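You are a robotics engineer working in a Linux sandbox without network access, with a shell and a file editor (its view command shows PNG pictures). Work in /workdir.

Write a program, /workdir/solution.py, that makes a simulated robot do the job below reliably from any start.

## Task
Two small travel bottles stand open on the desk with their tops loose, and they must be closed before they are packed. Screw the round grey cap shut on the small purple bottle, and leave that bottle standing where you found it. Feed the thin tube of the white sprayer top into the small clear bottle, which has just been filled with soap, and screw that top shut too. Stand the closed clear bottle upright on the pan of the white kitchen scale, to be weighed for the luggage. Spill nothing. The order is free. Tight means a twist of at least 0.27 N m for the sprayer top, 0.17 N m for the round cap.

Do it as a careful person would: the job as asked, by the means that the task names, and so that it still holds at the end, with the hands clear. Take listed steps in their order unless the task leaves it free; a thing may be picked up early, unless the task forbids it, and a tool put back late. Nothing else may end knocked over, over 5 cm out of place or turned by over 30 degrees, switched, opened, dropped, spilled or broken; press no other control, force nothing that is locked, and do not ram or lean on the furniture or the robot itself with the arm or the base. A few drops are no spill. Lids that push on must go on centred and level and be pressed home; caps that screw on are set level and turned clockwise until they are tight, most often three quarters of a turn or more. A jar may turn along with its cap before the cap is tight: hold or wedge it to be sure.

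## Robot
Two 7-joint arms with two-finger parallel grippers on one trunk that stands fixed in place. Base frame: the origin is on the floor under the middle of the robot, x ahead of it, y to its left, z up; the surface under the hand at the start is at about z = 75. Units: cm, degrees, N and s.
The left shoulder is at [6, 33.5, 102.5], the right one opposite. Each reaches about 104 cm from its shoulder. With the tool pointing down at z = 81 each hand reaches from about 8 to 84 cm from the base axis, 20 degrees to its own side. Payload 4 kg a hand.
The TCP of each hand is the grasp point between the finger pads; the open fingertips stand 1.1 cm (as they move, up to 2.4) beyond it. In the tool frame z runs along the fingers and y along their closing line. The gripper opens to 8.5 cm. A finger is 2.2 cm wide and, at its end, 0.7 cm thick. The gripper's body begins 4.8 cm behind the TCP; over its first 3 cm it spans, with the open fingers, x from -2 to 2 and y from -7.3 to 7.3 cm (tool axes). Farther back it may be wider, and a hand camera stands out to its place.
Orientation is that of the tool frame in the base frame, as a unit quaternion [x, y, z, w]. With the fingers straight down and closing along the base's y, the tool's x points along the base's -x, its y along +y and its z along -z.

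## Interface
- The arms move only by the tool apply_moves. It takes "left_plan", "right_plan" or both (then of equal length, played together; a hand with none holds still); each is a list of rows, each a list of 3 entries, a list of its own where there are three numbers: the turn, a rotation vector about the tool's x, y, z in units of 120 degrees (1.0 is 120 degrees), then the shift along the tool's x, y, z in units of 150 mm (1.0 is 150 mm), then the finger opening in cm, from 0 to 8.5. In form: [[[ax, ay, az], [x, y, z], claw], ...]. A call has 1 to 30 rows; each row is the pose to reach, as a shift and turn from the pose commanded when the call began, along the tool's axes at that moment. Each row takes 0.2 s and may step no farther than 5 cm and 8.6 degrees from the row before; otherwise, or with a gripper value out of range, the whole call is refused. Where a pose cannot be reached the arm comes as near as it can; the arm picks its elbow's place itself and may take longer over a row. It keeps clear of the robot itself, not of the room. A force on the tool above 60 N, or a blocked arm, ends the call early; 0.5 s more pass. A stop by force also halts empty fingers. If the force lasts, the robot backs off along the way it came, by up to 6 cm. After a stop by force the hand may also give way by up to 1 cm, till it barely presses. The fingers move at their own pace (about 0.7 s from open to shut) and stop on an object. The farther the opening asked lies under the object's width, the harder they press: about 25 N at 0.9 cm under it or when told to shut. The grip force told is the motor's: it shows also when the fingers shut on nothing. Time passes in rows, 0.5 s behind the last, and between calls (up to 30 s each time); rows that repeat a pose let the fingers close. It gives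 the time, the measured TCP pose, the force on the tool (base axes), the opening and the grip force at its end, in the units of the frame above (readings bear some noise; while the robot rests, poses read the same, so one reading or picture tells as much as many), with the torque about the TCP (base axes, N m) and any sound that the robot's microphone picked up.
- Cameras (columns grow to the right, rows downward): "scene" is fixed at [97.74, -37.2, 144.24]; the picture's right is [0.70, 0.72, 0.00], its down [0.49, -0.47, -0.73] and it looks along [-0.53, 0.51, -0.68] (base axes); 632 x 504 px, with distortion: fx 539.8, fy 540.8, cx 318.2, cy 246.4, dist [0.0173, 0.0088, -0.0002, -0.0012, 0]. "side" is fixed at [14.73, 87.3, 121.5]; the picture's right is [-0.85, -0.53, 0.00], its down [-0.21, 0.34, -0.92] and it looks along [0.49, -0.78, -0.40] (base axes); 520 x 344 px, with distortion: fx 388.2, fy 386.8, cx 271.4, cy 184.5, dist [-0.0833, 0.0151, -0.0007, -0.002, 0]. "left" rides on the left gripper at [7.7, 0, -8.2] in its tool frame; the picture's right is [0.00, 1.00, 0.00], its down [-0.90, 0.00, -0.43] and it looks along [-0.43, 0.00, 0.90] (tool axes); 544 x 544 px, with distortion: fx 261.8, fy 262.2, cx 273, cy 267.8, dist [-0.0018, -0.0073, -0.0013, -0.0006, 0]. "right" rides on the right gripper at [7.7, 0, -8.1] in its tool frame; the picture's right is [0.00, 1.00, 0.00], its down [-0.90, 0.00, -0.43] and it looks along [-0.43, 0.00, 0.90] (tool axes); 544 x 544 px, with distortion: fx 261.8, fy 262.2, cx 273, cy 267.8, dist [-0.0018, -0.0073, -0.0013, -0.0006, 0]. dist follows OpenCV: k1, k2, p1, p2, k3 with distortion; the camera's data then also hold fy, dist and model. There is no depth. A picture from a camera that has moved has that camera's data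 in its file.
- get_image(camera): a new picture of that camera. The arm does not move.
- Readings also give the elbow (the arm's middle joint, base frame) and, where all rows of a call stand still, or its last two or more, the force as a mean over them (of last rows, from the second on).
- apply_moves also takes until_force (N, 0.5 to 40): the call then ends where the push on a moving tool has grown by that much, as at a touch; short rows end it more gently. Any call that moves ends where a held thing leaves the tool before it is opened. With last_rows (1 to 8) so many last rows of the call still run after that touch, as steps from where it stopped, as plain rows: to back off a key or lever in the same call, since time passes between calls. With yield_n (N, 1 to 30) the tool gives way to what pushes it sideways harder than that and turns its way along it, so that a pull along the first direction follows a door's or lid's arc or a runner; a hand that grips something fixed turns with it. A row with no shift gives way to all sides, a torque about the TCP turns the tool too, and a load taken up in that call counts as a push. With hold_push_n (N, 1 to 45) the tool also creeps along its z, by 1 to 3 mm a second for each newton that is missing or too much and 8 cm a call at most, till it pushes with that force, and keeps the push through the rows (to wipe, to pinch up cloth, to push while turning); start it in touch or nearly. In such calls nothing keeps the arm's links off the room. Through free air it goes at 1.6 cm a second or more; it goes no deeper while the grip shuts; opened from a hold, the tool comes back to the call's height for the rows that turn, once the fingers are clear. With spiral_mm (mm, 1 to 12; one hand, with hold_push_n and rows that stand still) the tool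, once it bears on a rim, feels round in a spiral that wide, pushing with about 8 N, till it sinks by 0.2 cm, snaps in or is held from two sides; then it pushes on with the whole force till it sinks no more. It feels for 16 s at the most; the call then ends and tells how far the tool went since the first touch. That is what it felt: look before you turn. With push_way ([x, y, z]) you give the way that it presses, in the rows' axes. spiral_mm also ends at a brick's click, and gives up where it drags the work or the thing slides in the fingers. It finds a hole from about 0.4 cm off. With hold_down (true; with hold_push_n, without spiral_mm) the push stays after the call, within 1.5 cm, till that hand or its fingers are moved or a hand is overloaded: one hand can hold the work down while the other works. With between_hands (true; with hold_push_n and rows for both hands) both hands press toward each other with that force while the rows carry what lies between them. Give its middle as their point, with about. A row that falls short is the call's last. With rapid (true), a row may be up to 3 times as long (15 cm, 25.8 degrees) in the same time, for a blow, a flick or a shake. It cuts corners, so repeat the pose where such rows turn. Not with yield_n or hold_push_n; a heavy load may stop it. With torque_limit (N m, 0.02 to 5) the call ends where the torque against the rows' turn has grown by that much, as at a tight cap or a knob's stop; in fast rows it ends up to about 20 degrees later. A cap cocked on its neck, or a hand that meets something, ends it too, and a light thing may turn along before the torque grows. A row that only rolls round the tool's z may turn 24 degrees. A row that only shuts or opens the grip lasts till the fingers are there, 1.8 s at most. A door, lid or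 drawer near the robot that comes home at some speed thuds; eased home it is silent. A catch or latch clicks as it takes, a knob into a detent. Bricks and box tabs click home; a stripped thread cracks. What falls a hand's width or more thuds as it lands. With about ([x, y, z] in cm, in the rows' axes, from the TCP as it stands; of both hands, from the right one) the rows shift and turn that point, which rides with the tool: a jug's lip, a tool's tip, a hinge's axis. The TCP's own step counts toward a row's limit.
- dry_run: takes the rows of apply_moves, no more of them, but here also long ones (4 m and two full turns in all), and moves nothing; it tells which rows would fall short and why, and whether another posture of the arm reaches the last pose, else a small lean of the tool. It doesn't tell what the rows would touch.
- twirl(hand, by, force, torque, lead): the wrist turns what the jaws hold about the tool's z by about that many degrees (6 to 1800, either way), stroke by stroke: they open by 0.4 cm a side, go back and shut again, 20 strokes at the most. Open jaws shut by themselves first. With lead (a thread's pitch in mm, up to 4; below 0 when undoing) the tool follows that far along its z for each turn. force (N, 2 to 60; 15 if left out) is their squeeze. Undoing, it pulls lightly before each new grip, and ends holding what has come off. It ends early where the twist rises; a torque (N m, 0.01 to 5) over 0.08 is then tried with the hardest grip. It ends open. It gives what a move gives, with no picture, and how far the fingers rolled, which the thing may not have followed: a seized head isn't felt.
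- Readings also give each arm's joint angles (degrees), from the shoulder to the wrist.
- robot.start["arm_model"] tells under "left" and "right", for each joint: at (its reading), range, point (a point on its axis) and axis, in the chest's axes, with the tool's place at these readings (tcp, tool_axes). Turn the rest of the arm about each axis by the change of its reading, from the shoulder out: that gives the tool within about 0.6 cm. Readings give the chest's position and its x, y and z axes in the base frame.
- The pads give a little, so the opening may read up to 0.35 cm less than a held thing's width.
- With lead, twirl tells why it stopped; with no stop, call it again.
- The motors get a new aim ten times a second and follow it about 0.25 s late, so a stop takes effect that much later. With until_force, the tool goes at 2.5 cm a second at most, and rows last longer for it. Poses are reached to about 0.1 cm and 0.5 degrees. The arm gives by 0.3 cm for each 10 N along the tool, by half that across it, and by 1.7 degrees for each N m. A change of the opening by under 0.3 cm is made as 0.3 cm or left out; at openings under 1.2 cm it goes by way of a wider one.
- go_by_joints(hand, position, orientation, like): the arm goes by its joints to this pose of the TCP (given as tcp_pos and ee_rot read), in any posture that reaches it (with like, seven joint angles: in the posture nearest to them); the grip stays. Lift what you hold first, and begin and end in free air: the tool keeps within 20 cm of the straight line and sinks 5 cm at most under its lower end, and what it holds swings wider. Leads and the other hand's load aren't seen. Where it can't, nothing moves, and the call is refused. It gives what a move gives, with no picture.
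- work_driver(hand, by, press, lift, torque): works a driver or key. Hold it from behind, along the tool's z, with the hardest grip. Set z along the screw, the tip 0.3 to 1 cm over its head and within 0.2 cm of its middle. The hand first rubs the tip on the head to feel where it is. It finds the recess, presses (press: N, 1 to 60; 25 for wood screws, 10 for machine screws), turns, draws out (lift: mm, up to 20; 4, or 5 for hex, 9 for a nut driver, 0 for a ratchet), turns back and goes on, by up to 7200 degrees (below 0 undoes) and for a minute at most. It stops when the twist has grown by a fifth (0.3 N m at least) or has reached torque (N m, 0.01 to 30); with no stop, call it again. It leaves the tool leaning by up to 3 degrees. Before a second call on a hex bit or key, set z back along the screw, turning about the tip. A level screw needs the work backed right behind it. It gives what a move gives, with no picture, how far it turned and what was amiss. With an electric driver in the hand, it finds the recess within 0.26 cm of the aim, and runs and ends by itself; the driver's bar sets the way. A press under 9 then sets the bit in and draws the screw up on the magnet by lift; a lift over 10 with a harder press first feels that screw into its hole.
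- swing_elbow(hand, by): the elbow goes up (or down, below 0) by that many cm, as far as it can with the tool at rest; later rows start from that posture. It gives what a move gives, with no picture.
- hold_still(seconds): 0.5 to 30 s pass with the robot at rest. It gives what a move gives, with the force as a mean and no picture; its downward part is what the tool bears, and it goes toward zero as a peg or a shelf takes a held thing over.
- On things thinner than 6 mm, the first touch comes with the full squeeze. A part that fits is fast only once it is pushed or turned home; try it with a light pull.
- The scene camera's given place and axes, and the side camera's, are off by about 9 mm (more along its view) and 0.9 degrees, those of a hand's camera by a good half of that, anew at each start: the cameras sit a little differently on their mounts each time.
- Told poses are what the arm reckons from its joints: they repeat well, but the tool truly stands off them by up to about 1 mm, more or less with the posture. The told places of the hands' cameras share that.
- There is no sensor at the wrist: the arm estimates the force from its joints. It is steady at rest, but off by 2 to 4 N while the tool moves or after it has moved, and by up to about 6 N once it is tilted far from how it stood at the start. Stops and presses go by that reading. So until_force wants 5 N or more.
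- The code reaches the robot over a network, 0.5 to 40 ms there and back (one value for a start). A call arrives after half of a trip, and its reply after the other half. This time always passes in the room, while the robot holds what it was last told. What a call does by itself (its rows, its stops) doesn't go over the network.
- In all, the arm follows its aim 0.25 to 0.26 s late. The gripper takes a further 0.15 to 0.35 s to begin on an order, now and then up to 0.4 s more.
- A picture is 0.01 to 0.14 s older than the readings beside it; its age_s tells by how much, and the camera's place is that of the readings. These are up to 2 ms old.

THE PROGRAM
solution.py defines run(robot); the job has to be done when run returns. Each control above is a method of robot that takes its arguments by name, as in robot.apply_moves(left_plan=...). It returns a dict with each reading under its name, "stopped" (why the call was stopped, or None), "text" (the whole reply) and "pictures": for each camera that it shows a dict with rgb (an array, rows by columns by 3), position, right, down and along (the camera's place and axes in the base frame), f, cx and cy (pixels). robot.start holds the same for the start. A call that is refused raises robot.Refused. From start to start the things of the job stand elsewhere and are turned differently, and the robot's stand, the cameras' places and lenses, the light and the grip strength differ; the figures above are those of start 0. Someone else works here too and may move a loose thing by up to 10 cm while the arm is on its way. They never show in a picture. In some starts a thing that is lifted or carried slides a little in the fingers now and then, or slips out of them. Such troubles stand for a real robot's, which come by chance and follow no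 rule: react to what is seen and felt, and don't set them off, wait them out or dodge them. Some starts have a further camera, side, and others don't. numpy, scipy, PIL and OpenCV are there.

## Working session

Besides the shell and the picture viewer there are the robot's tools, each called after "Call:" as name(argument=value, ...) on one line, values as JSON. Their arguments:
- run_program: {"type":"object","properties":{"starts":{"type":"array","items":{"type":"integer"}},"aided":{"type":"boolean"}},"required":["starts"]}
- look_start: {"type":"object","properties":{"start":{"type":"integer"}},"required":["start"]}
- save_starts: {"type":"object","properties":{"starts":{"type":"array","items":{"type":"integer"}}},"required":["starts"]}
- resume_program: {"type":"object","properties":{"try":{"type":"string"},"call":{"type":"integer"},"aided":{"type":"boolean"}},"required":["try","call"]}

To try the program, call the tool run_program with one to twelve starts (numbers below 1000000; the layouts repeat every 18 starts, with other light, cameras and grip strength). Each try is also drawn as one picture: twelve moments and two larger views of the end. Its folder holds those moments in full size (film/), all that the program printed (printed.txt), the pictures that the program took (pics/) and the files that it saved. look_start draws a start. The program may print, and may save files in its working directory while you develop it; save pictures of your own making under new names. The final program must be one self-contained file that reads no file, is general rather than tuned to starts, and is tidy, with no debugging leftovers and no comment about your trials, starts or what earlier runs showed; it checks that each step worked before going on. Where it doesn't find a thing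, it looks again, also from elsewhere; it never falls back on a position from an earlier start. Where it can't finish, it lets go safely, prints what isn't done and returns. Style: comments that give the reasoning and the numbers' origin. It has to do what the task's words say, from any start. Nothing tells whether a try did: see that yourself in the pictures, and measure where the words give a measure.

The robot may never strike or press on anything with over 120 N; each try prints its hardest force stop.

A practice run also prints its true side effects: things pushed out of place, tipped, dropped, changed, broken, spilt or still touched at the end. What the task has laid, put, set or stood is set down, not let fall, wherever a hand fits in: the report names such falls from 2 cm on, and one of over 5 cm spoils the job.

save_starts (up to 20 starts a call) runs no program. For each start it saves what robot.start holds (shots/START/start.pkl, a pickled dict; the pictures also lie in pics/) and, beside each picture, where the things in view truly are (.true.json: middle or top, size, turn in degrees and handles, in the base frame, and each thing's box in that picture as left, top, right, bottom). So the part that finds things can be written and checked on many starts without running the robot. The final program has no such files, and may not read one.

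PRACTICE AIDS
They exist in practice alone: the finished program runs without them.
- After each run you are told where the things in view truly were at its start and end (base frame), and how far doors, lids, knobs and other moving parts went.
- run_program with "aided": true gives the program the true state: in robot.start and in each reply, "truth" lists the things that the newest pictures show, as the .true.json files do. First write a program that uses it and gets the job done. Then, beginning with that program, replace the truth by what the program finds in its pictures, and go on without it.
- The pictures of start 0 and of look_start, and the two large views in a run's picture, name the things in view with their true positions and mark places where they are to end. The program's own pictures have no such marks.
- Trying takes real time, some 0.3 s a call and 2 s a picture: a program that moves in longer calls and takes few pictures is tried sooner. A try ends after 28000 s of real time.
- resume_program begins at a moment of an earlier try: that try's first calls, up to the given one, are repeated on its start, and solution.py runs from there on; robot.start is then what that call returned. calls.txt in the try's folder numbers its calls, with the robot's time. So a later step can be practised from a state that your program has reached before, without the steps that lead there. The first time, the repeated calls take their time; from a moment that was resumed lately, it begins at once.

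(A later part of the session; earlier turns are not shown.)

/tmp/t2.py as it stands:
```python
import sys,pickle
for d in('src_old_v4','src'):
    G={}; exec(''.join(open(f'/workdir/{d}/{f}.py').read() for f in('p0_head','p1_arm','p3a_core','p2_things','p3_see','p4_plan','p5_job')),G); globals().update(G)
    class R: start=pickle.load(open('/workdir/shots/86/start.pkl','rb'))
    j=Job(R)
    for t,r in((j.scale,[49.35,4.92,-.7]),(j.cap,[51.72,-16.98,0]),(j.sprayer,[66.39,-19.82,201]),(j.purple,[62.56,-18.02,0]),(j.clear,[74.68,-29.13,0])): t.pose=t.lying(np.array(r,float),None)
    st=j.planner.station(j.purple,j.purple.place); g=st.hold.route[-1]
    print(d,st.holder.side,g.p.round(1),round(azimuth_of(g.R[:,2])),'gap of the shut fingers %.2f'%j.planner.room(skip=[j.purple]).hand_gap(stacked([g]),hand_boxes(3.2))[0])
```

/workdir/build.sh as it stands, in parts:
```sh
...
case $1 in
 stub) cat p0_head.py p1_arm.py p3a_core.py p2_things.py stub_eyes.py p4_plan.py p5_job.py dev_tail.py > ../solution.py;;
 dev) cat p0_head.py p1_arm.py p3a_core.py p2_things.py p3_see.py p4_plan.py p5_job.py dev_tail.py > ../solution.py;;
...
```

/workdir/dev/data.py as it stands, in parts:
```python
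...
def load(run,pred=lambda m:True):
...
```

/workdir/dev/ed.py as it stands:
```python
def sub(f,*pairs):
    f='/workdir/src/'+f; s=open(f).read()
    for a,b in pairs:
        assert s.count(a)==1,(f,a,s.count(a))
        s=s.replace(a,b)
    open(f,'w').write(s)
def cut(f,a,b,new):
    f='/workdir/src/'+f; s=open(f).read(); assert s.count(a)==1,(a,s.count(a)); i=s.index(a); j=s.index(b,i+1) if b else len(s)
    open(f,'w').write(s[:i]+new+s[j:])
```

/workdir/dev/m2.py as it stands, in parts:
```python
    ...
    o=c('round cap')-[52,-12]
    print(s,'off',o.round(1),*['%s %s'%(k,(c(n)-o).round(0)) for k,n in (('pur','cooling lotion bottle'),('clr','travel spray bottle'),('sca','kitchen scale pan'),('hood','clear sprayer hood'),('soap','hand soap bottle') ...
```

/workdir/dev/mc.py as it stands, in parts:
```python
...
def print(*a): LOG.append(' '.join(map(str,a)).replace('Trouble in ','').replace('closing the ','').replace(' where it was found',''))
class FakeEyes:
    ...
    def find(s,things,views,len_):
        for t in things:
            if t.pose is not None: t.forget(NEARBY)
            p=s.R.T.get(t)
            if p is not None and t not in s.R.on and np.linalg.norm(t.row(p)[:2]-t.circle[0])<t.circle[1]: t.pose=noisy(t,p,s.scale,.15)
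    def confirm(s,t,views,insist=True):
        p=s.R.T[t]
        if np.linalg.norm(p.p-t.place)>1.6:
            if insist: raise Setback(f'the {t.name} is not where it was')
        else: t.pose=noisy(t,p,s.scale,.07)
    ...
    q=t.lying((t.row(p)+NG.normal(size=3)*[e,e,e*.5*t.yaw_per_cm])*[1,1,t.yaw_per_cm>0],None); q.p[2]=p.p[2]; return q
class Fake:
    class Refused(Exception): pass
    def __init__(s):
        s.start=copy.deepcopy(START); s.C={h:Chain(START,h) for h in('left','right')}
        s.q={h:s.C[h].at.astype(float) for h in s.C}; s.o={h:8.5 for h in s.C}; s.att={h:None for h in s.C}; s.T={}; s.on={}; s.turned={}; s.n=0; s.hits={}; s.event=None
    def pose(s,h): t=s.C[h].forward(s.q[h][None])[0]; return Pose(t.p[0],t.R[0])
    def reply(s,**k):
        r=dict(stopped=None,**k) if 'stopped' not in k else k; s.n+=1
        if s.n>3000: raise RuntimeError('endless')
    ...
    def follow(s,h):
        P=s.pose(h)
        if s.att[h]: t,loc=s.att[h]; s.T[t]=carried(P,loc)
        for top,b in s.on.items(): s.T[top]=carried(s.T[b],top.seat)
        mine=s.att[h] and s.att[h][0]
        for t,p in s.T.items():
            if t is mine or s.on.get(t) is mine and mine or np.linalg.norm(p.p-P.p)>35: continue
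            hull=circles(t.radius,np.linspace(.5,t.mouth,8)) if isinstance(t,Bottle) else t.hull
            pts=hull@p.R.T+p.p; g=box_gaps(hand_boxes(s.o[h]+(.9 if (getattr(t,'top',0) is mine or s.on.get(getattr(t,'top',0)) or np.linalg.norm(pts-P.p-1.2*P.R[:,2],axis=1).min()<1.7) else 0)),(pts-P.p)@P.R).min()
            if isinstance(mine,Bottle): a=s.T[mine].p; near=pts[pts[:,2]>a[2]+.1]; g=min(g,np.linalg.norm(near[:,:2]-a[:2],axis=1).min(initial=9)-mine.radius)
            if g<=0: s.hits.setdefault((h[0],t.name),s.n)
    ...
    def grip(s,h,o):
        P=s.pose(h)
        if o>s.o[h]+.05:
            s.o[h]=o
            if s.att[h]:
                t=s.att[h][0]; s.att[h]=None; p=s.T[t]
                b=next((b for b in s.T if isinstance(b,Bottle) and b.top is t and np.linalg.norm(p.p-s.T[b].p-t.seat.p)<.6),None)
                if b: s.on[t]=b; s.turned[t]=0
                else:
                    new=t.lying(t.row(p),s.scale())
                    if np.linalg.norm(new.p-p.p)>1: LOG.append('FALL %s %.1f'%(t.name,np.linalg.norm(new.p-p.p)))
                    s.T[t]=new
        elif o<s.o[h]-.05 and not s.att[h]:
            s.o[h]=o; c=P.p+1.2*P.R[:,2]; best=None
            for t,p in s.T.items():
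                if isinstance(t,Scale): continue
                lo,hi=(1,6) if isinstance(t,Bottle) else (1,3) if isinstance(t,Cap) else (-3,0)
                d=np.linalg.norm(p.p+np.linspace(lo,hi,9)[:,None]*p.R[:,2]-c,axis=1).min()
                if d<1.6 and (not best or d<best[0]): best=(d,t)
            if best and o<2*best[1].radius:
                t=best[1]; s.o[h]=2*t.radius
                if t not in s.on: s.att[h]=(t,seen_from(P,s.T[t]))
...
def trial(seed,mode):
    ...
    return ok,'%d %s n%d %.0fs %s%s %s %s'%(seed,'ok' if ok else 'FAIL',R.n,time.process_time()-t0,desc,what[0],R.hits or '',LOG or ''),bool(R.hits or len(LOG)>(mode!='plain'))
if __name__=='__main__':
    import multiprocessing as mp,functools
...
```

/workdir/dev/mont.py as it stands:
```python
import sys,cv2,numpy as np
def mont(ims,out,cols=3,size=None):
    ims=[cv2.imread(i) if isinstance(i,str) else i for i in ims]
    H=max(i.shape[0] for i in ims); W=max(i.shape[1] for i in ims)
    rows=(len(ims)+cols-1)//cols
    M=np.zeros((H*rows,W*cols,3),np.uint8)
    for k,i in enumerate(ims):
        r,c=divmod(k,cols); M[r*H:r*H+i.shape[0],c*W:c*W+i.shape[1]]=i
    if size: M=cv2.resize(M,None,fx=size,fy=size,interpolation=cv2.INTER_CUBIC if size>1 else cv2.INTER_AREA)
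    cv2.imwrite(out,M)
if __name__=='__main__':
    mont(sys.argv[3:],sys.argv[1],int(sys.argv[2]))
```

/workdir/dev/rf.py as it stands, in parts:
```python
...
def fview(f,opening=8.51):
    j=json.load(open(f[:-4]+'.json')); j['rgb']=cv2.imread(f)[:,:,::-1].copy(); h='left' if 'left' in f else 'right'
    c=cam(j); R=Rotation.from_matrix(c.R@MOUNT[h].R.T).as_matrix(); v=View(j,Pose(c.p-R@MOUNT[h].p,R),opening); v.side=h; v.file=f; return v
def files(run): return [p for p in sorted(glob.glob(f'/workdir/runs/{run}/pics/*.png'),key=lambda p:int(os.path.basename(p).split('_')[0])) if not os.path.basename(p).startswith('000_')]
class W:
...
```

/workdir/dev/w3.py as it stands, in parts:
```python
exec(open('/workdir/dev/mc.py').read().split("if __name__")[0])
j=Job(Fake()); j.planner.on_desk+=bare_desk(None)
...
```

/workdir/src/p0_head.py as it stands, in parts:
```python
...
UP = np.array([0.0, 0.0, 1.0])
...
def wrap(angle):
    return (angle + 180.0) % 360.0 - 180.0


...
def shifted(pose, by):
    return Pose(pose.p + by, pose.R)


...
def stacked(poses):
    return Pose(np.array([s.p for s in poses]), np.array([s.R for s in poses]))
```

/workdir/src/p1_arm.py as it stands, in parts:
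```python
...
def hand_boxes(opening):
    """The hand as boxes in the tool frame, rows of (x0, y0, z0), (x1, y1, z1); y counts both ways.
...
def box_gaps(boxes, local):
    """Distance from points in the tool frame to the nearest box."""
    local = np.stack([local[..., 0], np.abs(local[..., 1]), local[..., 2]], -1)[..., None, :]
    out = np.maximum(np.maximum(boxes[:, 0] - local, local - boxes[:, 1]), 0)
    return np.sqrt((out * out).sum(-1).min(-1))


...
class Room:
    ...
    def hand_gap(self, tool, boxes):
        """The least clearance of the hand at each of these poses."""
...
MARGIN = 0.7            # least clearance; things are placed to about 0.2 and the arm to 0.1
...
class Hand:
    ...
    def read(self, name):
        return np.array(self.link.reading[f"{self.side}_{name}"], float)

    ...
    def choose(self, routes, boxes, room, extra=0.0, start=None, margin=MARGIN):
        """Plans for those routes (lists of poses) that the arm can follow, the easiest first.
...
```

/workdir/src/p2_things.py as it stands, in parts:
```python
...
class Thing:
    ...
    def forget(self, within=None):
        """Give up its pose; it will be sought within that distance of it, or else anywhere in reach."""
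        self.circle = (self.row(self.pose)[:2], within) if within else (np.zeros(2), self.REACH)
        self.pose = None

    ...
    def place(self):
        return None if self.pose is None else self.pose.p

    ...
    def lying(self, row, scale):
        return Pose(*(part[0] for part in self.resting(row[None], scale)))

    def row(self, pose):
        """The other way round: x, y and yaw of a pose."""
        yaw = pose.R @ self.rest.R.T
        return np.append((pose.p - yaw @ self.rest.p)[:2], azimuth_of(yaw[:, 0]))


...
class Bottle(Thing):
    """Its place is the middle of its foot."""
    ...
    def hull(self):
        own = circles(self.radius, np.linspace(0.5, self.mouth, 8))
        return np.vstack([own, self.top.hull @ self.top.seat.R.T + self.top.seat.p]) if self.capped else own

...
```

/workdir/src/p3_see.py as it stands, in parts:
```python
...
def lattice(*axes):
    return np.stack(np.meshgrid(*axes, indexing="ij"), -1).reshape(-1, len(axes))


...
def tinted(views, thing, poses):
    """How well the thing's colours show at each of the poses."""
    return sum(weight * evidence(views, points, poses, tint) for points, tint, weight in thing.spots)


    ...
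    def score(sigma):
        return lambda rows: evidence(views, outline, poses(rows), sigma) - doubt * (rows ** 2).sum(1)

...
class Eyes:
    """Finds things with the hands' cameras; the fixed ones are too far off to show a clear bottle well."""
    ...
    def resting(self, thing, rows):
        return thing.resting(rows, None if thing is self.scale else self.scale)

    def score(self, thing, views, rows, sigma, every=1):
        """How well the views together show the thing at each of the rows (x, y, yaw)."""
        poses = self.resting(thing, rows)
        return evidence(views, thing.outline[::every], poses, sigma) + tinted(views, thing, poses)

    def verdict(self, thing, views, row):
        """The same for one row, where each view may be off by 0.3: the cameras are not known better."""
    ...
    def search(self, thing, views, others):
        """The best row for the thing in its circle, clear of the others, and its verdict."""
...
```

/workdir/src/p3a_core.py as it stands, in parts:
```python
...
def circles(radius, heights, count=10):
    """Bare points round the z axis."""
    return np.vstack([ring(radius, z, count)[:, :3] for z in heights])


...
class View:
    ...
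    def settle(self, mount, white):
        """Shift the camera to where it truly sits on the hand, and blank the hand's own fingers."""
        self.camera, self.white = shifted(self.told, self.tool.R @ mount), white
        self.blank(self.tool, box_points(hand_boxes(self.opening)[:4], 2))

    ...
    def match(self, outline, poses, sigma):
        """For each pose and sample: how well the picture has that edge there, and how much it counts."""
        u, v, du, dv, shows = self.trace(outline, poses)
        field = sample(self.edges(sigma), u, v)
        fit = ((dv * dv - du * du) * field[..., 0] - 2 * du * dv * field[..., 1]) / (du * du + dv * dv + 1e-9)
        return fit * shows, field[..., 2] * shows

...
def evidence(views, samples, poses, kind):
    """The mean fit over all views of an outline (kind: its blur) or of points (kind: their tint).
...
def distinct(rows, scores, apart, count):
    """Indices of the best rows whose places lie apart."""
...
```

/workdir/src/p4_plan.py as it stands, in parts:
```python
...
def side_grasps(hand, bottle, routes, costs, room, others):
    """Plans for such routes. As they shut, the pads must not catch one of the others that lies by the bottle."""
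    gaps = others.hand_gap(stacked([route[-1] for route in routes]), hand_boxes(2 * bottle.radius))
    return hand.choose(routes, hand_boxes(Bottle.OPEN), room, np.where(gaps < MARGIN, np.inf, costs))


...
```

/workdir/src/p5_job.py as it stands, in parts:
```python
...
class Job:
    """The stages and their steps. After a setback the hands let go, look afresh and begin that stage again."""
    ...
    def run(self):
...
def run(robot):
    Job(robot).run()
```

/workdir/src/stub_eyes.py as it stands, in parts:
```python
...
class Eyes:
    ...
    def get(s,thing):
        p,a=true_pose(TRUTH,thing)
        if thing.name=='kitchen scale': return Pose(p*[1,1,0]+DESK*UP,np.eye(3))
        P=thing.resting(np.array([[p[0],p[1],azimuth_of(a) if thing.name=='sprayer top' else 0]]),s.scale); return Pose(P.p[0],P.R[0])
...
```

```bash
cd /workdir; python - <<'E'
import sys
sys.path.insert(0,'/workdir/dev')
from ed import *
sub('p4_plan.py',
('''    gaps = others.hand_gap(stacked([route[-1] for route in routes]), hand_boxes(2 * bottle.radius))
    return hand.choose(routes, hand_boxes(Bottle.OPEN), room, np.where(gaps < MARGIN, np.inf, costs))
''','''    grasps = stacked([route[-1] for route in routes])
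    gaps = np.min([others.hand_gap(grasps, hand_boxes(opening)[:2])
                   for opening in np.linspace(2 * bottle.radius, Bottle.OPEN, 3)], axis=0)
    # The grasp is shifted after a close look at the bottle alone, so the errors of both places add up.
    costs = np.where(gaps < MARGIN, np.inf, costs + 6 * np.maximum(0, 2 * MARGIN - gaps))
    return hand.choose(routes, hand_boxes(Bottle.OPEN), room, costs)
'''))
s=open('/workdir/dev/mc.py').read()
s=s.replace("(.9 if (getattr(t,'top',0) is mine or s.on.get(getattr(t,'top',0)) or np.linalg.norm(pts-P.p-1.2*P.R[:,2],axis=1).min()<1.7) else 0)","(.9 if (getattr(t,'top',0) is mine or getattr(t,'top',0) in s.on or t in s.on or t is TARGET.get(h)) else 0)")
s=s.replace("class Fake:","TARGET={}\n_g=Job.grasp\ndef _grasp(j,hand,thing,plan): TARGET[hand.side]=thing; _g(j,hand,thing,plan)\nJob.grasp=_grasp\nclass Fake:")
s=s.replace("        elif o<s.o[h]-.05 and not s.att[h]:\n","        elif o<s.o[h]-.05 and not s.att[h]:\n            if o==0 and h in TARGET:\n                for x in np.linspace(s.o[h],2*TARGET[h].radius,5): s.o[h]=max(x,3.05); s.follow(h)\n")
open('/workdir/dev/mc.py','w').write(s)
E
cat >> /tmp/t2.py <<'E'
    sp=j.sprayer.lying(np.array([66.22,-19.65,200.]),None); dense=np.vstack([circles(1.24,np.linspace(-.65,.65,7),40),circles(.95,np.linspace(-3,-.7,9),30),circles(.3,np.linspace(.7,6.6,30),6)])@sp.R.T+sp.p
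    g=shifted(g,np.array([62.7,-18.2,75])-j.purple.place); print('   true gaps',[round(float(box_gaps(hand_boxes(o),(dense-g.p)@g.R).min()),2) for o in(6.6,5.5,4.5,3.8,3.1)])
E
python /tmp/t2.py; timeout 500 python dev/mc.py near ,3,13,23,33,38,42,52 | cut -c1-300
```

```text
src_old_v4 left [ 62.4 -17.1  78.5] -80 gap of the shut fingers 0.61
   true gaps [0.53, 0.29, 0.17, 0.12, 0.11]
src left [ 62.4 -17.1  80. ] -80 gap of the shut fingers 1.37
   true gaps [1.5, 1.28, 1.13, 1.06, 1.03]
3 ok n165 13s ki[52 24] pu[ 72 -14] cl[ 81 -11] sp[ 72 -10] ro[ 57 -17] {('l', 'sprayer top'): 27} 
13 ok n165 12s ki[54 35] pu[59 -8] cl[89  4] sp[72  0] ro[57 -7] {('r', 'round cap'): 25} 
23 ok n143 9s ki[44  9] pu[39 12] cl[62 -4] sp[62  0] ro[47 -7] {('r', 'sprayer top'): 68} 
33 ok n161 11s ki[54 34] pu[74 -1] cl[80  5] sp[72 -6] ro[ 57 -12] {('l', 'sprayer top'): 28} 
38 ok n135 4s ki[42 26] pu[37 19] cl[65 -2] sp[62 -6] ro[ 47 -12] {('l', 'sprayer top'): 68} 
42 ok n136 9s ki[44 37] pu[66  3] cl[80 10] sp[62  0] ro[47 -7] {('r', 'sprayer top'): 26} 
52 ok n163 12s ki[54 19] pu[57 -9] cl[ 89 -10] sp[72 -6] ro[ 57 -12] {('r', 'round cap'): 27} 
7 of 7
```

```bash
cd /workdir; cat > /tmp/t3.py <<'E'
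import sys
exec(open('/workdir/dev/mc.py').read().split("if __name__")[0])
P=builtins.print
old=Fake.follow
def follow(s,h):
    n=len(s.hits); old(s,h)
    if len(s.hits)>n:
        f=sys._getframe(1); names=[]
        while f and len(names)<11: names.append(f.f_code.co_name); f=f.f_back
        name=list(s.hits)[-1][1]; t=next(t for t in s.T if t.name==name); p=s.T[t]; Q=s.pose(h); loc=(t.hull@p.R.T+p.p-Q.p)@Q.R
        mine=s.att[h] and s.att[h][0]
        P(h,name,'mine',mine and mine.name,'target',TARGET.get(h) and TARGET[h].name,'o',s.o[h],'gap %.2f'%box_gaps(hand_boxes(s.o[h]),loc).min(),[n for n in names if n not in('call','play','hop','trial','run','<module>')][:7])
        if isinstance(mine,Bottle): P('   bottle',s.T[mine].p.round(2),'near %.2f'%(np.linalg.norm((t.hull@p.R.T+p.p-s.T[mine].p)[:,:2],axis=1).min()-mine.radius))
Fake.follow=follow
for k in sys.argv[1:]: P(trial(int(k),'near')[1][:200])
E
python /tmp/t3.py 3 13 23 33 38 42 52
```

```text
left sprayer top mine purple bottle target purple bottle o 3.2 gap 1.17 ['apply_moves', 'grip', 'grasp', '_grasp', 'hold', 'close', 'close_purple']
   bottle [ 72.19 -13.72  75.  ] near -1.04
3 ok n165 13s ki[52 24] pu[ 72 -14] cl[ 81 -11] sp[ 72 -10] ro[ 57 -17] {('l', 'sprayer top'): 27} 
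right round cap mine purple bottle target purple bottle o 3.2 gap 0.98 ['apply_moves', 'grip', 'grasp', '_grasp', 'hold', 'remove', 'make_room']
   bottle [59.37 -8.5  75.  ] near -0.24
13 ok n165 13s ki[54 35] pu[59 -8] cl[89  4] sp[72  0] ro[57 -7] {('r', 'round cap'): 25} 
right sprayer top mine clear bottle target clear bottle o 2.9 gap 1.28 ['apply_moves', 'grip', 'grasp', '_grasp', 'hold', 'remove', 'make_room']
   bottle [61.79 -3.81 75.  ] near -1.14
23 ok n143 10s ki[44  9] pu[39 12] cl[62 -4] sp[62  0] ro[47 -7] {('r', 'sprayer top'): 68} 
left sprayer top mine purple bottle target purple bottle o 3.2 gap 0.56 ['apply_moves', 'grip', 'grasp', '_grasp', 'hold', 'remove', 'make_room']
   bottle [73.77 -1.43 75.  ] near -0.63
33 ok n161 11s ki[54 34] pu[74 -1] cl[80  5] sp[72 -6] ro[ 57 -12] {('l', 'sprayer top'): 28} 
left sprayer top mine clear bottle target clear bottle o 2.9 gap 0.62 ['apply_moves', 'grip', 'grasp', '_grasp', 'hold', 'close', 'close_clear']
   bottle [65.22 -2.42 75.  ] near -1.18
38 ok n135 4s ki[42 26] pu[37 19] cl[65 -2] sp[62 -6] ro[ 47 -12] {('l', 'sprayer top'): 68} 
right sprayer top mine purple bottle target purple bottle o 3.2 gap 1.28 ['apply_moves', 'grip', 'grasp', '_grasp', 'hold', 'close', 'close_purple']
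   bottle [65.91  3.05 75.  ] near -1.01
42 ok n136 9s ki[44 37] pu[66  3] cl[80 10] sp[62  0] ro[47 -7] {('r', 'sprayer top'): 26} 
right round cap mine purple bottle target purple bottle o 3.2 gap 0.61 ['apply_moves', 'grip', 'grasp', '_grasp', 'hold', 'remove', 'make_room']
   bottle [57.11 -9.16 75.  ] near -0.30
52 ok n163 12s ki[54 19] pu[57 -9] cl[ 89 -10] sp[72 -6] ro[ 57 -12] {('r', 'round cap'): 27} 
```

```bash
cd /workdir; cat > /tmp/t.py <<'E'
exec(open('/workdir/dev/rf.py').read())
w=W('036_start86',12); F=files('036_start86'); G=[f for f in F if 162<=int(os.path.basename(f)[:3])<=237]; print(len(G))
V=[fview(f) for f in G]
for v in V: v.settle(*w.eyes.cameras[v.side])
for t,r in((w.scale,[49.35,4.92,-.7]),(w.sprayer,[66.39,-19.82,201]),(w.purple,[62.56,-18.2,0]),(w.clear,[74.68,-29.13,0])): t.pose=t.lying(np.array(r,float),None)
w.purple.capped=w.purple.tight=True; T=w.things[:4]
w.eyes.doubts.append((w.sprayer,np.array([66.39,-19.82])))
w.eyes.find(T,V[:12],1.0); print([t.name for t in T if t.pose is None])
for t in T:
    if t.pose is None and isinstance(t,Top): t.forget()
w.eyes.find(T,V,.85); print([t.name for t in T if t.pose is None])
r=w.sprayer.row(w.sprayer.pose); print([round(w.eyes.verdict(w.sprayer,[v],r),2) for v in V[:12]], w.eyes.verdict(w.sprayer,V[:12],r))
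E
python /tmp/t.py
```

```text
26
search kitchen scale [49.34  4.93 -0.45] [1.27 0.48 0.48] 
search purple bottle [ 62.35 -18.22   0.  ] [1.01 1.   0.95] 
search clear bottle [ 74.66 -29.1    0.  ] [0.98 0.98 0.98] 
search sprayer top [ 69.39 -24.71 226.84] [0.73 0.72 0.68] 
[]
search kitchen scale [49.36  4.92 -0.35] [1.27 0.43 0.43] 
search purple bottle [ 62.3  -18.19   0.  ] [1.08 1.07 1.02] 
search clear bottle [ 74.67 -29.1    0.  ] [0.93 0.93 0.93] 
search sprayer top [ 69.38 -24.72 227.15] [0.78 0.78 0.78] 
[]
[np.float64(0.0), np.float64(0.0), np.float64(0.0), np.float64(0.44), np.float64(0.84), np.float64(0.0), np.float64(0.0), np.float64(0.73), np.float64(0.74), np.float64(0.0), np.float64(0.0), np.float64(0.0)] 0.7268252478705512
```

```bash
cd /workdir/runs/036_start86/pics; python /workdir/dev/mont.py /tmp/m.png 2 153_left.png 155_left.png; cat 153_left.json 155_left.json; cd /workdir; cat > /tmp/t.py <<'E'
exec(open('/workdir/dev/rf.py').read())
w=W('036_start86',12); F=files('036_start86'); G=[f for f in F if 153<=int(os.path.basename(f)[:3])<=155]
V=[fview(f,4.2) for f in G]
for v in V: v.settle(*w.eyes.cameras[v.side])
w.sprayer.pose=w.sprayer.lying(np.array([66.39,-19.82,201]),None)
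for k in(1,2):
    try: w.eyes.confirm(w.sprayer,V[:k])
    except Setback as e: print(e)
E
python /tmp/t.py
```

```text
{"position": [39.63, 49.0, 99.62], "right": [-0.9917, -0.128, -0.0007], "down": [-0.1202, 0.9292, 0.3496], "along": [-0.044, 0.3468, -0.9369], "f": 261.8, "cx": 273.0, "cy": 267.8, "fy": 262.2, "dist": [-0.0018, -0.0073, -0.0013, -0.0006, 0], "model": "radial", "age_s": 0.046}{"position": [38.69, 51.08, 91.05], "right": [-0.989, 0.1478, 0.0019], "down": [0.1394, 0.9284, 0.3444], "along": [0.0491, 0.3409, -0.9388], "f": 261.8, "cx": 273.0, "cy": 267.8, "fy": 262.2, "dist": [-0.0018, -0.0073, -0.0013, -0.0006, 0], "model": "radial", "age_s": 0.041}confirm sprayer top 0.00 [ -1.5  -1.5 -18. ] 
the sprayer top is not where it was
confirm sprayer top 0.00 [ -1.5  -1.5 -18. ] 
the sprayer top is not where it was
```

View /tmp/m.png

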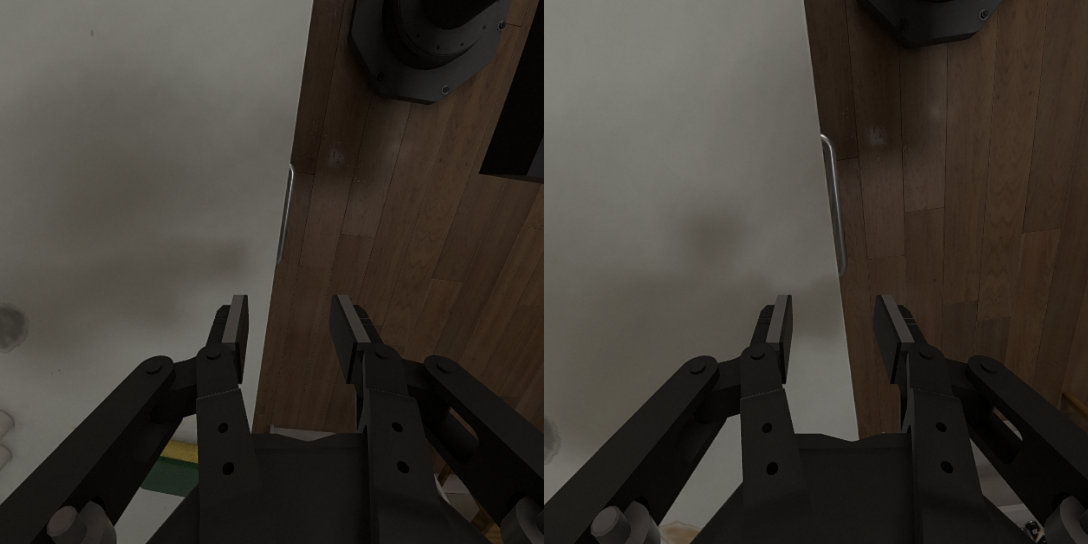

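```bash
cd /workdir; cat > /tmp/t.py <<'E'
exec(open('/workdir/dev/rf.py').read())
w=W('036_start86',26); print([os.path.basename(v.file) for v in w.views])
w.eyes.find(w.things[:3],w.views,.85)
t=w.sprayer
for c,r in(((38,58),6),((66,-20),3)):
    t.pose=None; t.circle=(np.array(c,float),r)
    row,v=w.eyes.search(t,w.views,w.things[:3])
    print([ (i,round(float(w.eyes.verdict(t,[x],row)),2), round(float(x.match(t.outline,w.eyes.resting(t,row[None]),1.0)[1].sum()/len(t.outline)),2)) for i,x in enumerate(w.views) if x.match(t.outline,w.eyes.resting(t,row[None]),1.0)[1].sum()>1], 'tint',tinted(w.views,t,w.eyes.resting(t,row[None])))
    print('score',[w.eyes.score(t,w.views,row[None],s,e).round(2) for s,e in((3.0,3),(2.2,2),(1.8,1),(1.0,1))])
E
python /tmp/t.py; python - <<'E'
import cv2,numpy as np
a=cv2.imread('/workdir/runs/036_start86/pics/000_left.png')[:,:,::-1]
import pickle
b=pickle.load(open('/workdir/shots/86/start.pkl','rb'))['pictures']['left']['rgb']; print(np.abs(a.astype(int)-b).mean())
E
```

```text
['009_left.png', '012_left.png', '015_left.png', '017_left.png', '020_left.png', '022_left.png', '029_right.png', '033_right.png', '035_right.png', '037_right.png', '040_right.png', '042_right.png', '049_left.png', '056_left.png', '058_left.png', '062_left.png', '064_left.png', '066_left.png', '069_left.png', '075_right.png', '081_right.png', '083_right.png', '087_right.png', '089_right.png', '091_right.png', '094_right.png']
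search kitchen scale [49.35  4.92 -0.73] [1.22 0.59 0.57] 
search purple bottle [ 62.56 -18.02   0.  ] [1.26 1.23 1.22] 
search clear bottle [ 74.67 -29.13   0.  ] [0.92 0.92 0.92] 
search sprayer top [ 38.6   55.53 276.69] [0.6  0.55 0.53] 
[(0, 0.32, 0.24), (1, 0.07, 0.04), (13, 0.46, 0.84), (14, 0.17, 0.24)] tint [0.10486009]
score [array([0.5]), array([0.42]), array([0.4]), array([0.37])]
search sprayer top [ 66.39 -19.82 200.99] [0.66 0.48 0.47] 
[(3, 0.32, 0.49), (4, 0.42, 0.84), (7, 0.61, 0.84), (8, 0.6, 0.81), (9, 0.48, 0.4), (21, 0.65, 0.45), (22, 0.7, 0.84), (24, 0.5, 0.84), (25, 0.37, 0.39)] tint [0.17797101]
score [array([0.54]), array([0.55]), array([0.57]), array([0.55])]
0.0
```

```bash
cd /workdir; ls runs | cut -c1-3 | uniq -c | tr '\n' ' '; cat > dev/cand.py <<'E'
exec(open('/workdir/dev/rf.py').read())
def note(*a): pass
def truth(k):
    T={}
    for f in glob.glob(f'/workdir/shots/{k%18}/pics/*.true.json'):
        d=json.load(open(f)); d=d if isinstance(d,list) else d.get('things',d)
        for t in d: T[t['name']]=t
    out={'purple bottle':T['cooling lotion bottle']['centre'][:2],'clear bottle':T['travel spray bottle']['centre'][:2],'round cap':T['round cap']['centre'][:2]}
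    out['sprayer top']=[66.22,-19.65] if k%18==14 else np.array(out['round cap'])+[15.55,6.45]
    return out
def one(run):
    k=int(run.split('start')[1]); w=W(run); T=truth(k); out={}
    old=w.eyes.refine
    def refine(t,views,rows):
        r,s=old(t,views,rows); out[t.name]=(r,s); return r,s
    w.eyes.refine=refine
    w.eyes.find(w.things,w.views,1.0)
    res={}
    for t in w.things[1:]:
        rows,fine=out[t.name]; P=w.eyes.resting(t,rows)
        res[t.name]=dict(rows=rows,fine=fine,verdict=np.array([w.eyes.verdict(t,w.views,r) for r in rows]),tint=tinted(w.views,t,P),count=sum(v.match(t.outline,P,1.0)[1].sum(1) for v in w.views)/len(t.outline),off=np.linalg.norm(rows[:,:2]-T[t.name],axis=1))
    pickle.dump((res,w.eyes.cameras),open(f'/tmp/cand/{run}.pkl','wb')); return run
if __name__=='__main__':
    import multiprocessing as mp
    os.makedirs('/tmp/cand',exist_ok=True)
    runs=[r for r in sorted(os.listdir('/workdir/runs')) if r[:3] in sys.argv[1].split(',')]
    with mp.Pool(2) as P:
        for r in P.imap(one,runs): print(r,end=' ',flush=True)
E
nohup python dev/cand.py 025,028,029,030,031,033,034,035,036 > /tmp/cand.log 2>&1 &
sleep 575; cat /tmp/cand.log
```

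```text
      2 014      10 015       1 016       1 017       2 018      12 019       1 020       1 021       1 022       6 023       1 024      12 025       1 026       1 027       5 028       8 029       6 030       1 031       6 032       8 033       6 034       6 035       6 036 025_start35 025_start36 025_start38 025_start39 025_start40 025_start43 025_start44 025_start45 025_start46 025_start48 025_start49 025_start50 028_start61 028_start62 028_start65 028_start66 028_start67 029_start51 029_start52 029_start53 029_start57 029_start58 029_start59 029_start63 029_start68 030_start54 030_start55 030_start56 030_start60 030_start64 030_start69 031_start64 033_start100003 033_start250011 033_start400014 033_start555555 033_start700001 033_start812345 
```

```bash
cd /workdir; sleep 330; tail -c 300 /tmp/cand.log; cat > dev/cand2.py <<'E'
import pickle,glob,numpy as np
R={f[10:-4]:pickle.load(open(f,'rb'))[0] for f in sorted(glob.glob('/tmp/cand/*.pkl'))}
print(len(R))
for name in('sprayer top','clear bottle','round cap','purple bottle'):
    print('==',name); A=[]
    for r,d in R.items():
        c=d[name]; t=c['off']<1.0; f=c['off']>3.5
        i=np.flatnonzero(t)[c['verdict'][t].argmax()] if t.any() else None
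        j=np.flatnonzero(f)[c['verdict'][f].argmax()] if f.any() else None
        A.append((r,i,j,c))
    g=lambda c,i:'v%.2f fine%.2f tint%.2f n%.1f %s'%(c['verdict'][i],c['fine'][i],c['tint'][i],c['count'][i],c['rows'][i].round().astype(int))
    for r,i,j,c in sorted(A,key=lambda a:a[3]['verdict'][a[1]] if a[1] is not None else -1)[:6]: print(' true ',r,g(c,i) if i is not None else None)
    for r,i,j,c in sorted([a for a in A if a[2] is not None],key=lambda a:-a[3]['verdict'][a[2]])[:(14 if name[0]=='s' else 4)]: print(' false',r,g(c,j))
    print(' fine: true min',np.sort([c['fine'][i] for r,i,j,c in A if i is not None])[:5].round(2),'false max',np.sort([c['fine'][c['off']>3.5].max() for r,i,j,c in A if j is not None])[::-1][:5].round(2))
E
python dev/cand2.py
```

```text
014 033_start555555 033_start700001 033_start812345 033_start930002 033_start999999 034_start72 034_start73 034_start74 034_start75 034_start76 034_start77 035_start78 035_start79 035_start80 035_start81 035_start82 035_start83 036_start84 036_start85 036_start86 036_start87 036_start88 036_start89 58
== sprayer top
 true  029_start68 None
 true  036_start86 None
 true  025_start50 v0.65 fine0.47 tint0.17 n3.5 [ 66 -19 200]
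 true  033_start930002 v0.68 fine0.51 tint0.18 n3.9 [ 66 -19 199]
 true  029_start53 v0.80 fine0.58 tint0.18 n4.8 [67 -5 55]
 true  033_start250011 v0.80 fine0.61 tint0.18 n4.4 [73 -6 57]
 false 030_start54 v0.84 fine0.57 tint0.13 n0.7 [ 69  49 267]
 false 033_start400014 v0.84 fine0.56 tint0.12 n0.7 [ 69  50 267]
 false 025_start36 v0.79 fine0.51 tint0.09 n0.7 [ 69  48 268]
 false 025_start48 v0.69 fine0.42 tint0.07 n0.7 [ 33  34 273]
 false 036_start84 v0.68 fine0.41 tint0.04 n0.7 [ 31  36 277]
 false 033_start999999 v0.67 fine0.51 tint0.15 n1.4 [ 45 -36  88]
 false 034_start72 v0.67 fine0.43 tint0.14 n0.7 [ 69  50 265]
 false 029_start51 v0.66 fine0.43 tint0.13 n1.4 [ 45 -36  92]
 false 029_start63 v0.66 fine0.52 tint0.17 n1.8 [ 64  32 271]
 false 030_start69 v0.66 fine0.47 tint0.12 n1.1 [ 47 -39 356]
 false 035_start81 v0.65 fine0.44 tint0.11 n1.1 [ 47 -39  -1]
 false 033_start250011 v0.65 fine0.47 tint0.12 n1.1 [ 47 -39  -4]
 false 033_start100003 v0.65 fine0.47 tint0.13 n1.1 [ 47 -38  -5]
 false 025_start45 v0.65 fine0.48 tint0.11 n1.1 [ 47 -39  -3]
 fine: true min [0.47 0.5  0.51 0.52 0.58] false max [0.57 0.56 0.52 0.52 0.51]
== clear bottle
 true  030_start55 v0.76 fine0.64 tint0.24 n2.7 [86 -8  0]
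 true  030_start64 v0.76 fine0.59 tint0.16 n2.7 [79 -7  0]
 true  029_start51 v0.77 fine0.61 tint0.25 n2.6 [ 87 -11   0]
 true  033_start100003 v0.77 fine0.58 tint0.19 n2.7 [ 79 -11   0]
 true  036_start87 v0.77 fine0.64 tint0.25 n2.6 [ 87 -11   0]
 true  031_start64 v0.78 fine0.58 tint0.18 n2.7 [79 -8  0]
 false 025_start46 v0.68 fine0.38 tint0.04 n0.8 [ 92 -12   0]
 false 025_start38 v0.68 fine0.38 tint0.05 n0.7 [92 -7  0]
 false 029_start52 v0.67 fine0.36 tint0.07 n0.8 [ 92 -12   0]
 false 034_start77 v0.65 fine0.42 tint0.10 n0.6 [ 92 -16   0]
 fine: true min [0.54 0.56 0.56 0.58 0.58] false max [0.47 0.46 0.46 0.46 0.45]
== round cap
 true  029_start53 v1.22 fine1.04 tint0.78 n4.0 [ 52 -12   0]
 true  030_start60 v1.22 fine0.95 tint0.74 n3.2 [ 57 -12   0]
 true  035_start81 v1.25 fine1.02 tint0.79 n3.5 [ 57 -12   0]
 true  025_start48 v1.25 fine0.92 tint0.72 n3.0 [47 -7  0]
 true  035_start79 v1.25 fine1.06 tint0.74 n3.7 [52 -7  0]
 true  030_start54 v1.27 fine1.05 tint0.80 n3.8 [52 -7  0]
 false 029_start58 v1.19 fine0.81 tint0.39 n0.9 [83 30  0]
 false 034_start76 v1.14 fine0.79 tint0.37 n0.9 [83 30  0]
 false 025_start40 v1.11 fine0.73 tint0.33 n0.8 [83 30  0]
 false 025_start48 v0.92 fine0.70 tint0.48 n1.2 [35 24  0]
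 fine: true min [0.92 0.95 1.   1.02 1.02] false max [0.81 0.79 0.78 0.74 0.74]
== purple bottle
 true  031_start64 v1.05 fine0.81 tint0.20 n1.5 [ 58 -32   0]
 true  030_start64 v1.06 fine0.82 tint0.20 n1.5 [ 58 -32   0]
 true  025_start50 v1.13 fine0.80 tint0.25 n2.5 [ 63 -18   0]
 true  036_start86 v1.13 fine0.78 tint0.20 n2.4 [ 63 -18   0]
 true  029_start52 v1.15 fine0.75 tint0.27 n2.2 [42 24  0]
 true  036_start84 v1.15 fine0.84 tint0.27 n3.5 [52 15  0]
 false 035_start82 v0.90 fine0.44 tint0.00 n0.6 [ 93 -12   0]
 false 025_start38 v0.85 fine0.52 tint0.00 n0.5 [93 -7  0]
 false 029_start52 v0.83 fine0.36 tint0.00 n0.6 [ 92 -12   0]
 false 033_start930002 v0.80 fine0.51 tint0.00 n1.3 [ 75 -29   0]
 fine: true min [0.6  0.64 0.64 0.65 0.68] false max [0.53 0.52 0.52 0.52 0.52]
```

```bash
cd /workdir; cat > /tmp/t.py <<'E'
exec(open('/workdir/dev/rf.py').read())
def note(*a): pass
for run in('036_start86','029_start68','025_start50'):
    w=W(run); w.eyes.find(w.things[:3],w.views,1.0); t=w.sprayer; E=w.eyes; T=np.array([66.22,-19.65])
    def refine(thing,views,rows):
        near=lambda rows:(np.linalg.norm(rows[:,:2]-T,axis=1)<.8)&(np.abs(wrap(rows[:,2]-200))<16)
        print(run,'in top rows',np.flatnonzero(near(rows))[:5])
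        s=E.score(thing,views,rows,2.2,2); d=distinct(rows,s,1.0,2000); print(' rank among distinct',np.flatnonzero(near(rows[d]))[:3],s[near(rows)].max(),s[d][[0,20,170]])
        print('  chosen near there',[(i,rows[k].round(1),s[k].round(2)) for i,k in enumerate(d) if np.linalg.norm(rows[k,:2]-T)<1.6])
        return Eyes.refine(E,thing,views,rows)
    E.refine=refine; E.search(t,w.views,w.things[:3])
E
python /tmp/t.py; cat > dev/cand3.py <<'E'
import pickle,glob,numpy as np
R={f[10:-4]:pickle.load(open(f,'rb'))[0] for f in sorted(glob.glob('/tmp/cand/*.pkl'))}
def shr(a): return lambda c:(c['verdict']-c['tint'])*np.maximum(c['count'],.75)/(c['count']+a)+c['tint']
M={'verdict':lambda c:c['verdict'],'fine':lambda c:c['fine'],'mean':lambda c:(c['fine']+c['verdict'])/2,'shr.5':shr(.5),'shr1':shr(1),'shr2':shr(2),'v-.15/n':lambda c:c['verdict']-.15/np.maximum(c['count'],.5),'v-.3/n':lambda c:c['verdict']-.3/np.maximum(c['count'],.5),'all.5':lambda c:c['verdict']*c['count']/(c['count']+.5)}
for name in('sprayer top','clear bottle','round cap','purple bottle'):
    print('==',name)
    for k,m in M.items():
        T=[];F=[];D=[]
        for r,d in R.items():
            c=d[name]; v=m(c); t=c['off']<1; f=c['off']>3.5
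            if t.any(): T.append(v[t].max())
            if f.any(): F.append(v[f].max())
            if t.any() and f.any(): D.append(T[-1]-F[-1])
        print('%8s true'%k,np.sort(T)[:4].round(2),'false',np.sort(F)[::-1][:4].round(2),'lead',np.sort(D)[:4].round(2))
E
python dev/cand3.py
```

```text
036_start86 in top rows [1509 1575 2574 4602 5113]
 rank among distinct [] 0.34580979822127883 [0.58086663 0.44398373 0.37809372]
  chosen near there [(218, array([ 66., -21., 270.]), np.float64(0.37)), (243, array([ 66. , -19.5,  75. ]), np.float64(0.36)), (314, array([ 67.5, -19.5,  90. ]), np.float64(0.35)), (364, array([ 66. , -18.5,  75. ]), np.float64(0.34)), (611, array([ 65., -20.,  75.]), np.float64(0.31)), (659, array([ 67. , -20.5, 270. ]), np.float64(0.3)), (1227, array([ 65., -19.,  75.]), np.float64(0.22))]
029_start68 in top rows [ 175  687  860 2741 2812]
 rank among distinct [244] 0.3634831480520473 [0.50846194 0.4412081  0.38530922]
  chosen near there [(202, array([ 66., -21., 270.]), np.float64(0.38)), (218, array([ 66. , -18.5,  75. ]), np.float64(0.37)), (244, array([ 66. , -19.5, 195. ]), np.float64(0.36)), (540, array([ 65. , -20.5, 285. ]), np.float64(0.32)), (742, array([ 67.5, -20. , 255. ]), np.float64(0.29)), (835, array([ 65. , -19.5, 285. ]), np.float64(0.27)), (1362, array([ 67., -21., 270.]), np.float64(0.21))]
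025_start50 in top rows [  77  160 1137 1390 1621]
 rank among distinct [68] 0.4125683519692963 [0.49536364 0.43636664 0.38149691]
  chosen near there [(68, array([ 66. , -19.5, 195. ]), np.float64(0.41)), (218, array([ 67.5, -19. ,  90. ]), np.float64(0.37)), (240, array([ 65.5, -20.5, 285. ]), np.float64(0.36)), (704, array([ 65. , -19.5, 285. ]), np.float64(0.29)), (832, array([ 67., -20., 330.]), np.float64(0.27)), (1290, array([ 67., -21., 270.]), np.float64(0.21))]
== sprayer top
 verdict true [0.65 0.68 0.8  0.8 ] false [0.84 0.84 0.79 0.69] lead [0.06 0.07 0.08 0.08]
    fine true [0.47 0.51 0.53 0.56] false [0.57 0.56 0.52 0.52] lead [0.02 0.03 0.03 0.04]
    mean true [0.56 0.59 0.66 0.69] false [0.71 0.7  0.65 0.59] lead [0.07 0.07 0.07 0.08]
   shr.5 true [0.59 0.62 0.74 0.74] false [0.57 0.57 0.55 0.53] lead [0.11 0.12 0.22 0.22]
    shr1 true [0.54 0.57 0.68 0.68] false [0.48 0.48 0.47 0.47] lead [0.1  0.1  0.23 0.25]
    shr2 true [0.48 0.51 0.6  0.6 ] false [0.43 0.43 0.42 0.42] lead [0.08 0.08 0.22 0.22]
 v-.15/n true [0.61 0.64 0.77 0.77] false [0.63 0.62 0.58 0.58] lead [0.13 0.14 0.22 0.23]
  v-.3/n true [0.56 0.6  0.73 0.73] false [0.5  0.49 0.49 0.49] lead [0.13 0.13 0.28 0.29]
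   all.5 true [0.57 0.6  0.72 0.72] false [0.52 0.51 0.5  0.5 ] lead [0.11 0.12 0.24 0.24]
== clear bottle
 verdict true [0.76 0.76 0.77 0.77] false [0.68 0.68 0.67 0.65] lead [0.14 0.15 0.16 0.17]
    fine true [0.54 0.56 0.58 0.58] false [0.47 0.46 0.46 0.46] lead [0.15 0.15 0.15 0.16]
    mean true [0.67 0.68 0.68 0.69] false [0.53 0.53 0.53 0.52] lead [0.19 0.2  0.21 0.21]
   shr.5 true [0.66 0.66 0.67 0.68] false [0.5 0.5 0.5 0.5] lead [0.2  0.2  0.21 0.21]
    shr1 true [0.54 0.57 0.57 0.58] false [0.48 0.48 0.47 0.47] lead [0.11 0.15 0.15 0.15]
    shr2 true [0.43 0.44 0.45 0.47] false [0.45 0.44 0.44 0.43] lead [0.03 0.06 0.07 0.07]
 v-.15/n true [0.7  0.7  0.72 0.72] false [0.49 0.49 0.49 0.49] lead [0.24 0.25 0.25 0.26]
  v-.3/n true [0.54 0.64 0.65 0.65] false [0.46 0.45 0.45 0.44] lead [0.15 0.22 0.23 0.23]
   all.5 true [0.57 0.64 0.64 0.64] false [0.47 0.47 0.47 0.46] lead [0.15 0.19 0.2  0.2 ]
== round cap
 verdict true [1.22 1.22 1.25 1.25] false [1.19 1.14 1.11 0.92] lead [0.2  0.2  0.23 0.33]
    fine true [1.03 1.04 1.05 1.06] false [0.81 0.79 0.78 0.74] lead [0.31 0.33 0.34 0.35]
    mean true [1.12 1.13 1.14 1.15] false [1.   0.97 0.92 0.84] lead [0.26 0.27 0.27 0.33]
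   shr.5 true [1.16 1.17 1.17 1.19] false [0.91 0.87 0.83 0.83] lead [0.37 0.38 0.39 0.41]
    shr1 true [1.11 1.11 1.13 1.14] false [0.8  0.79 0.79 0.78] lead [0.37 0.41 0.42 0.42]
    shr2 true [1.03 1.04 1.07 1.08] false [0.75 0.73 0.73 0.73] lead [0.34 0.37 0.38 0.38]
 v-.15/n true [1.17 1.18 1.2  1.2 ] false [1.03 0.98 0.91 0.83] lead [0.31 0.32 0.37 0.41]
  v-.3/n true [1.13 1.14 1.15 1.16] false [0.86 0.81 0.77 0.75] lead [0.42 0.43 0.45 0.45]
   all.5 true [1.06 1.07 1.08 1.09] false [0.77 0.74 0.74 0.73] lead [0.38 0.4  0.41 0.41]
== purple bottle
 verdict true [1.05 1.06 1.13 1.13] false [0.9  0.85 0.83 0.8 ] lead [0.31 0.38 0.38 0.4 ]
    fine true [0.75 0.77 0.78 0.79] false [0.53 0.52 0.52 0.52] lead [0.28 0.29 0.3  0.34]
    mean true [0.93 0.93 0.94 0.95] false [0.69 0.67 0.66 0.65] lead [0.33 0.38 0.38 0.38]
   shr.5 true [0.84 0.84 0.96 0.96] false [0.63 0.62 0.62 0.62] lead [0.32 0.32 0.36 0.39]
    shr1 true [0.71 0.71 0.8  0.84] false [0.54 0.53 0.52 0.51] lead [0.28 0.28 0.34 0.36]
    shr2 true [0.56 0.57 0.63 0.68] false [0.45 0.44 0.42 0.41] lead [0.23 0.23 0.27 0.28]
 v-.15/n true [0.95 0.96 1.07 1.07] false [0.7  0.7  0.69 0.68] lead [0.39 0.39 0.43 0.44]
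  v-.3/n true [0.85 0.85 1.   1.  ] false [0.63 0.62 0.61 0.61] lead [0.35 0.36 0.44 0.45]
   all.5 true [0.79 0.79 0.89 0.92] false [0.62 0.62 0.61 0.61] lead [0.27 0.27 0.34 0.35]
```

```bash
cd /workdir; cat > /tmp/t4.py <<'E'
exec(open('/workdir/dev/rf.py').read())
def note(*a): pass
import multiprocessing as mp
CASES=[('036_start86',None,(66.22,-19.65,200)),('029_start68',None,(66.22,-19.65,200)),('025_start50',None,(66.22,-19.65,200)),('033_start930002',None,(66.22,-19.65,200)),
 ('029_start53',None,(67.5,-5.5,56)),('030_start54',None,(67.5,-.5,56)),('036_start86',(162,192),(69.39,-24.71,227)),('034_start77',(161,192),None)]
def one(case):
    run,span,T=case; w=W(run); V=w.views; E=w.eyes; t=w.sprayer
    if span:
        V=[fview(f) for f in files(run) if span[0]<=int(os.path.basename(f)[:3])<=span[1]]
        for v in V: v.settle(*E.cameras[v.side])
        w.purple.capped=w.purple.tight=True
    E.find(w.things[:3],V,1.0)
    if T is None: t.circle=(np.array([62,-20.]),12); T,_=E.search(t,V,w.things[:3])
    T=np.array(T); out=[run,len(V),T.round()]
    places=lattice(np.arange(28.0,102.0,0.5),np.arange(-52.0,62.0,0.5),[0.0]); places=places[np.linalg.norm(places,axis=1)<88]
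    for o in w.things[1:3]: places=places[np.linalg.norm(places[:,:2]-o.place[:2],axis=1)>o.radius+.5]
    places=places[evidence(V,t.spots[0][0],E.resting(t,places),'pale')>.25]
    rows=(places[:,None]+np.outer(t.yaws,UP)).reshape(-1,3); full=t.outline
    near=lambda rows:(np.linalg.norm(rows[:,:2]-T[:2],axis=1)<.8)&(np.abs(wrap(rows[:,2]-T[2]))<16)
    for name,outline in(('full',full),('head',t.head),('stem',full[:-16])):
        t.outline=outline
        rough=np.concatenate([E.score(t,V,p,3.0,3) for p in np.array_split(rows,24)]); top=rows[np.argsort(-rough)[:20000]]
        s=E.score(t,V,top,2.2,2); d=distinct(top,s,1.0,800); out+=['|',name,np.flatnonzero(near(top))[:1],np.flatnonzero(near(top[d]))[:1]]
    return out
with mp.Pool(2) as P:
    for o in P.imap(one,CASES): print(*o,flush=True)
E
timeout 560 python /tmp/t4.py
```

```text
036_start86 12 [ 66. -20. 200.] | full [1509] [] | head [28] [3] | stem [89] [5]
029_start68 12 [ 66. -20. 200.] | full [175] [244] | head [3] [11] | stem [9] [28]
025_start50 12 [ 66. -20. 200.] | full [77] [68] | head [3] [5] | stem [7] [3]
033_start930002 12 [ 66. -20. 200.] | full [763] [134] | head [4] [7] | stem [13] [6]
029_start53 12 [68. -6. 56.] | full [4] [0] | head [88] [10] | stem [76] [7]
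030_start54 12 [68. -0. 56.] | full [3] [0] | head [13] [0] | stem [9] [0]
036_start86 12 [ 69. -25. 227.] | full [10] [10] | head [2] [2] | stem [2] [0]
034_start77 12 [ 58. -24. 242.] | full [2213] [30] | head [40] [17] | stem [83] [9]
```

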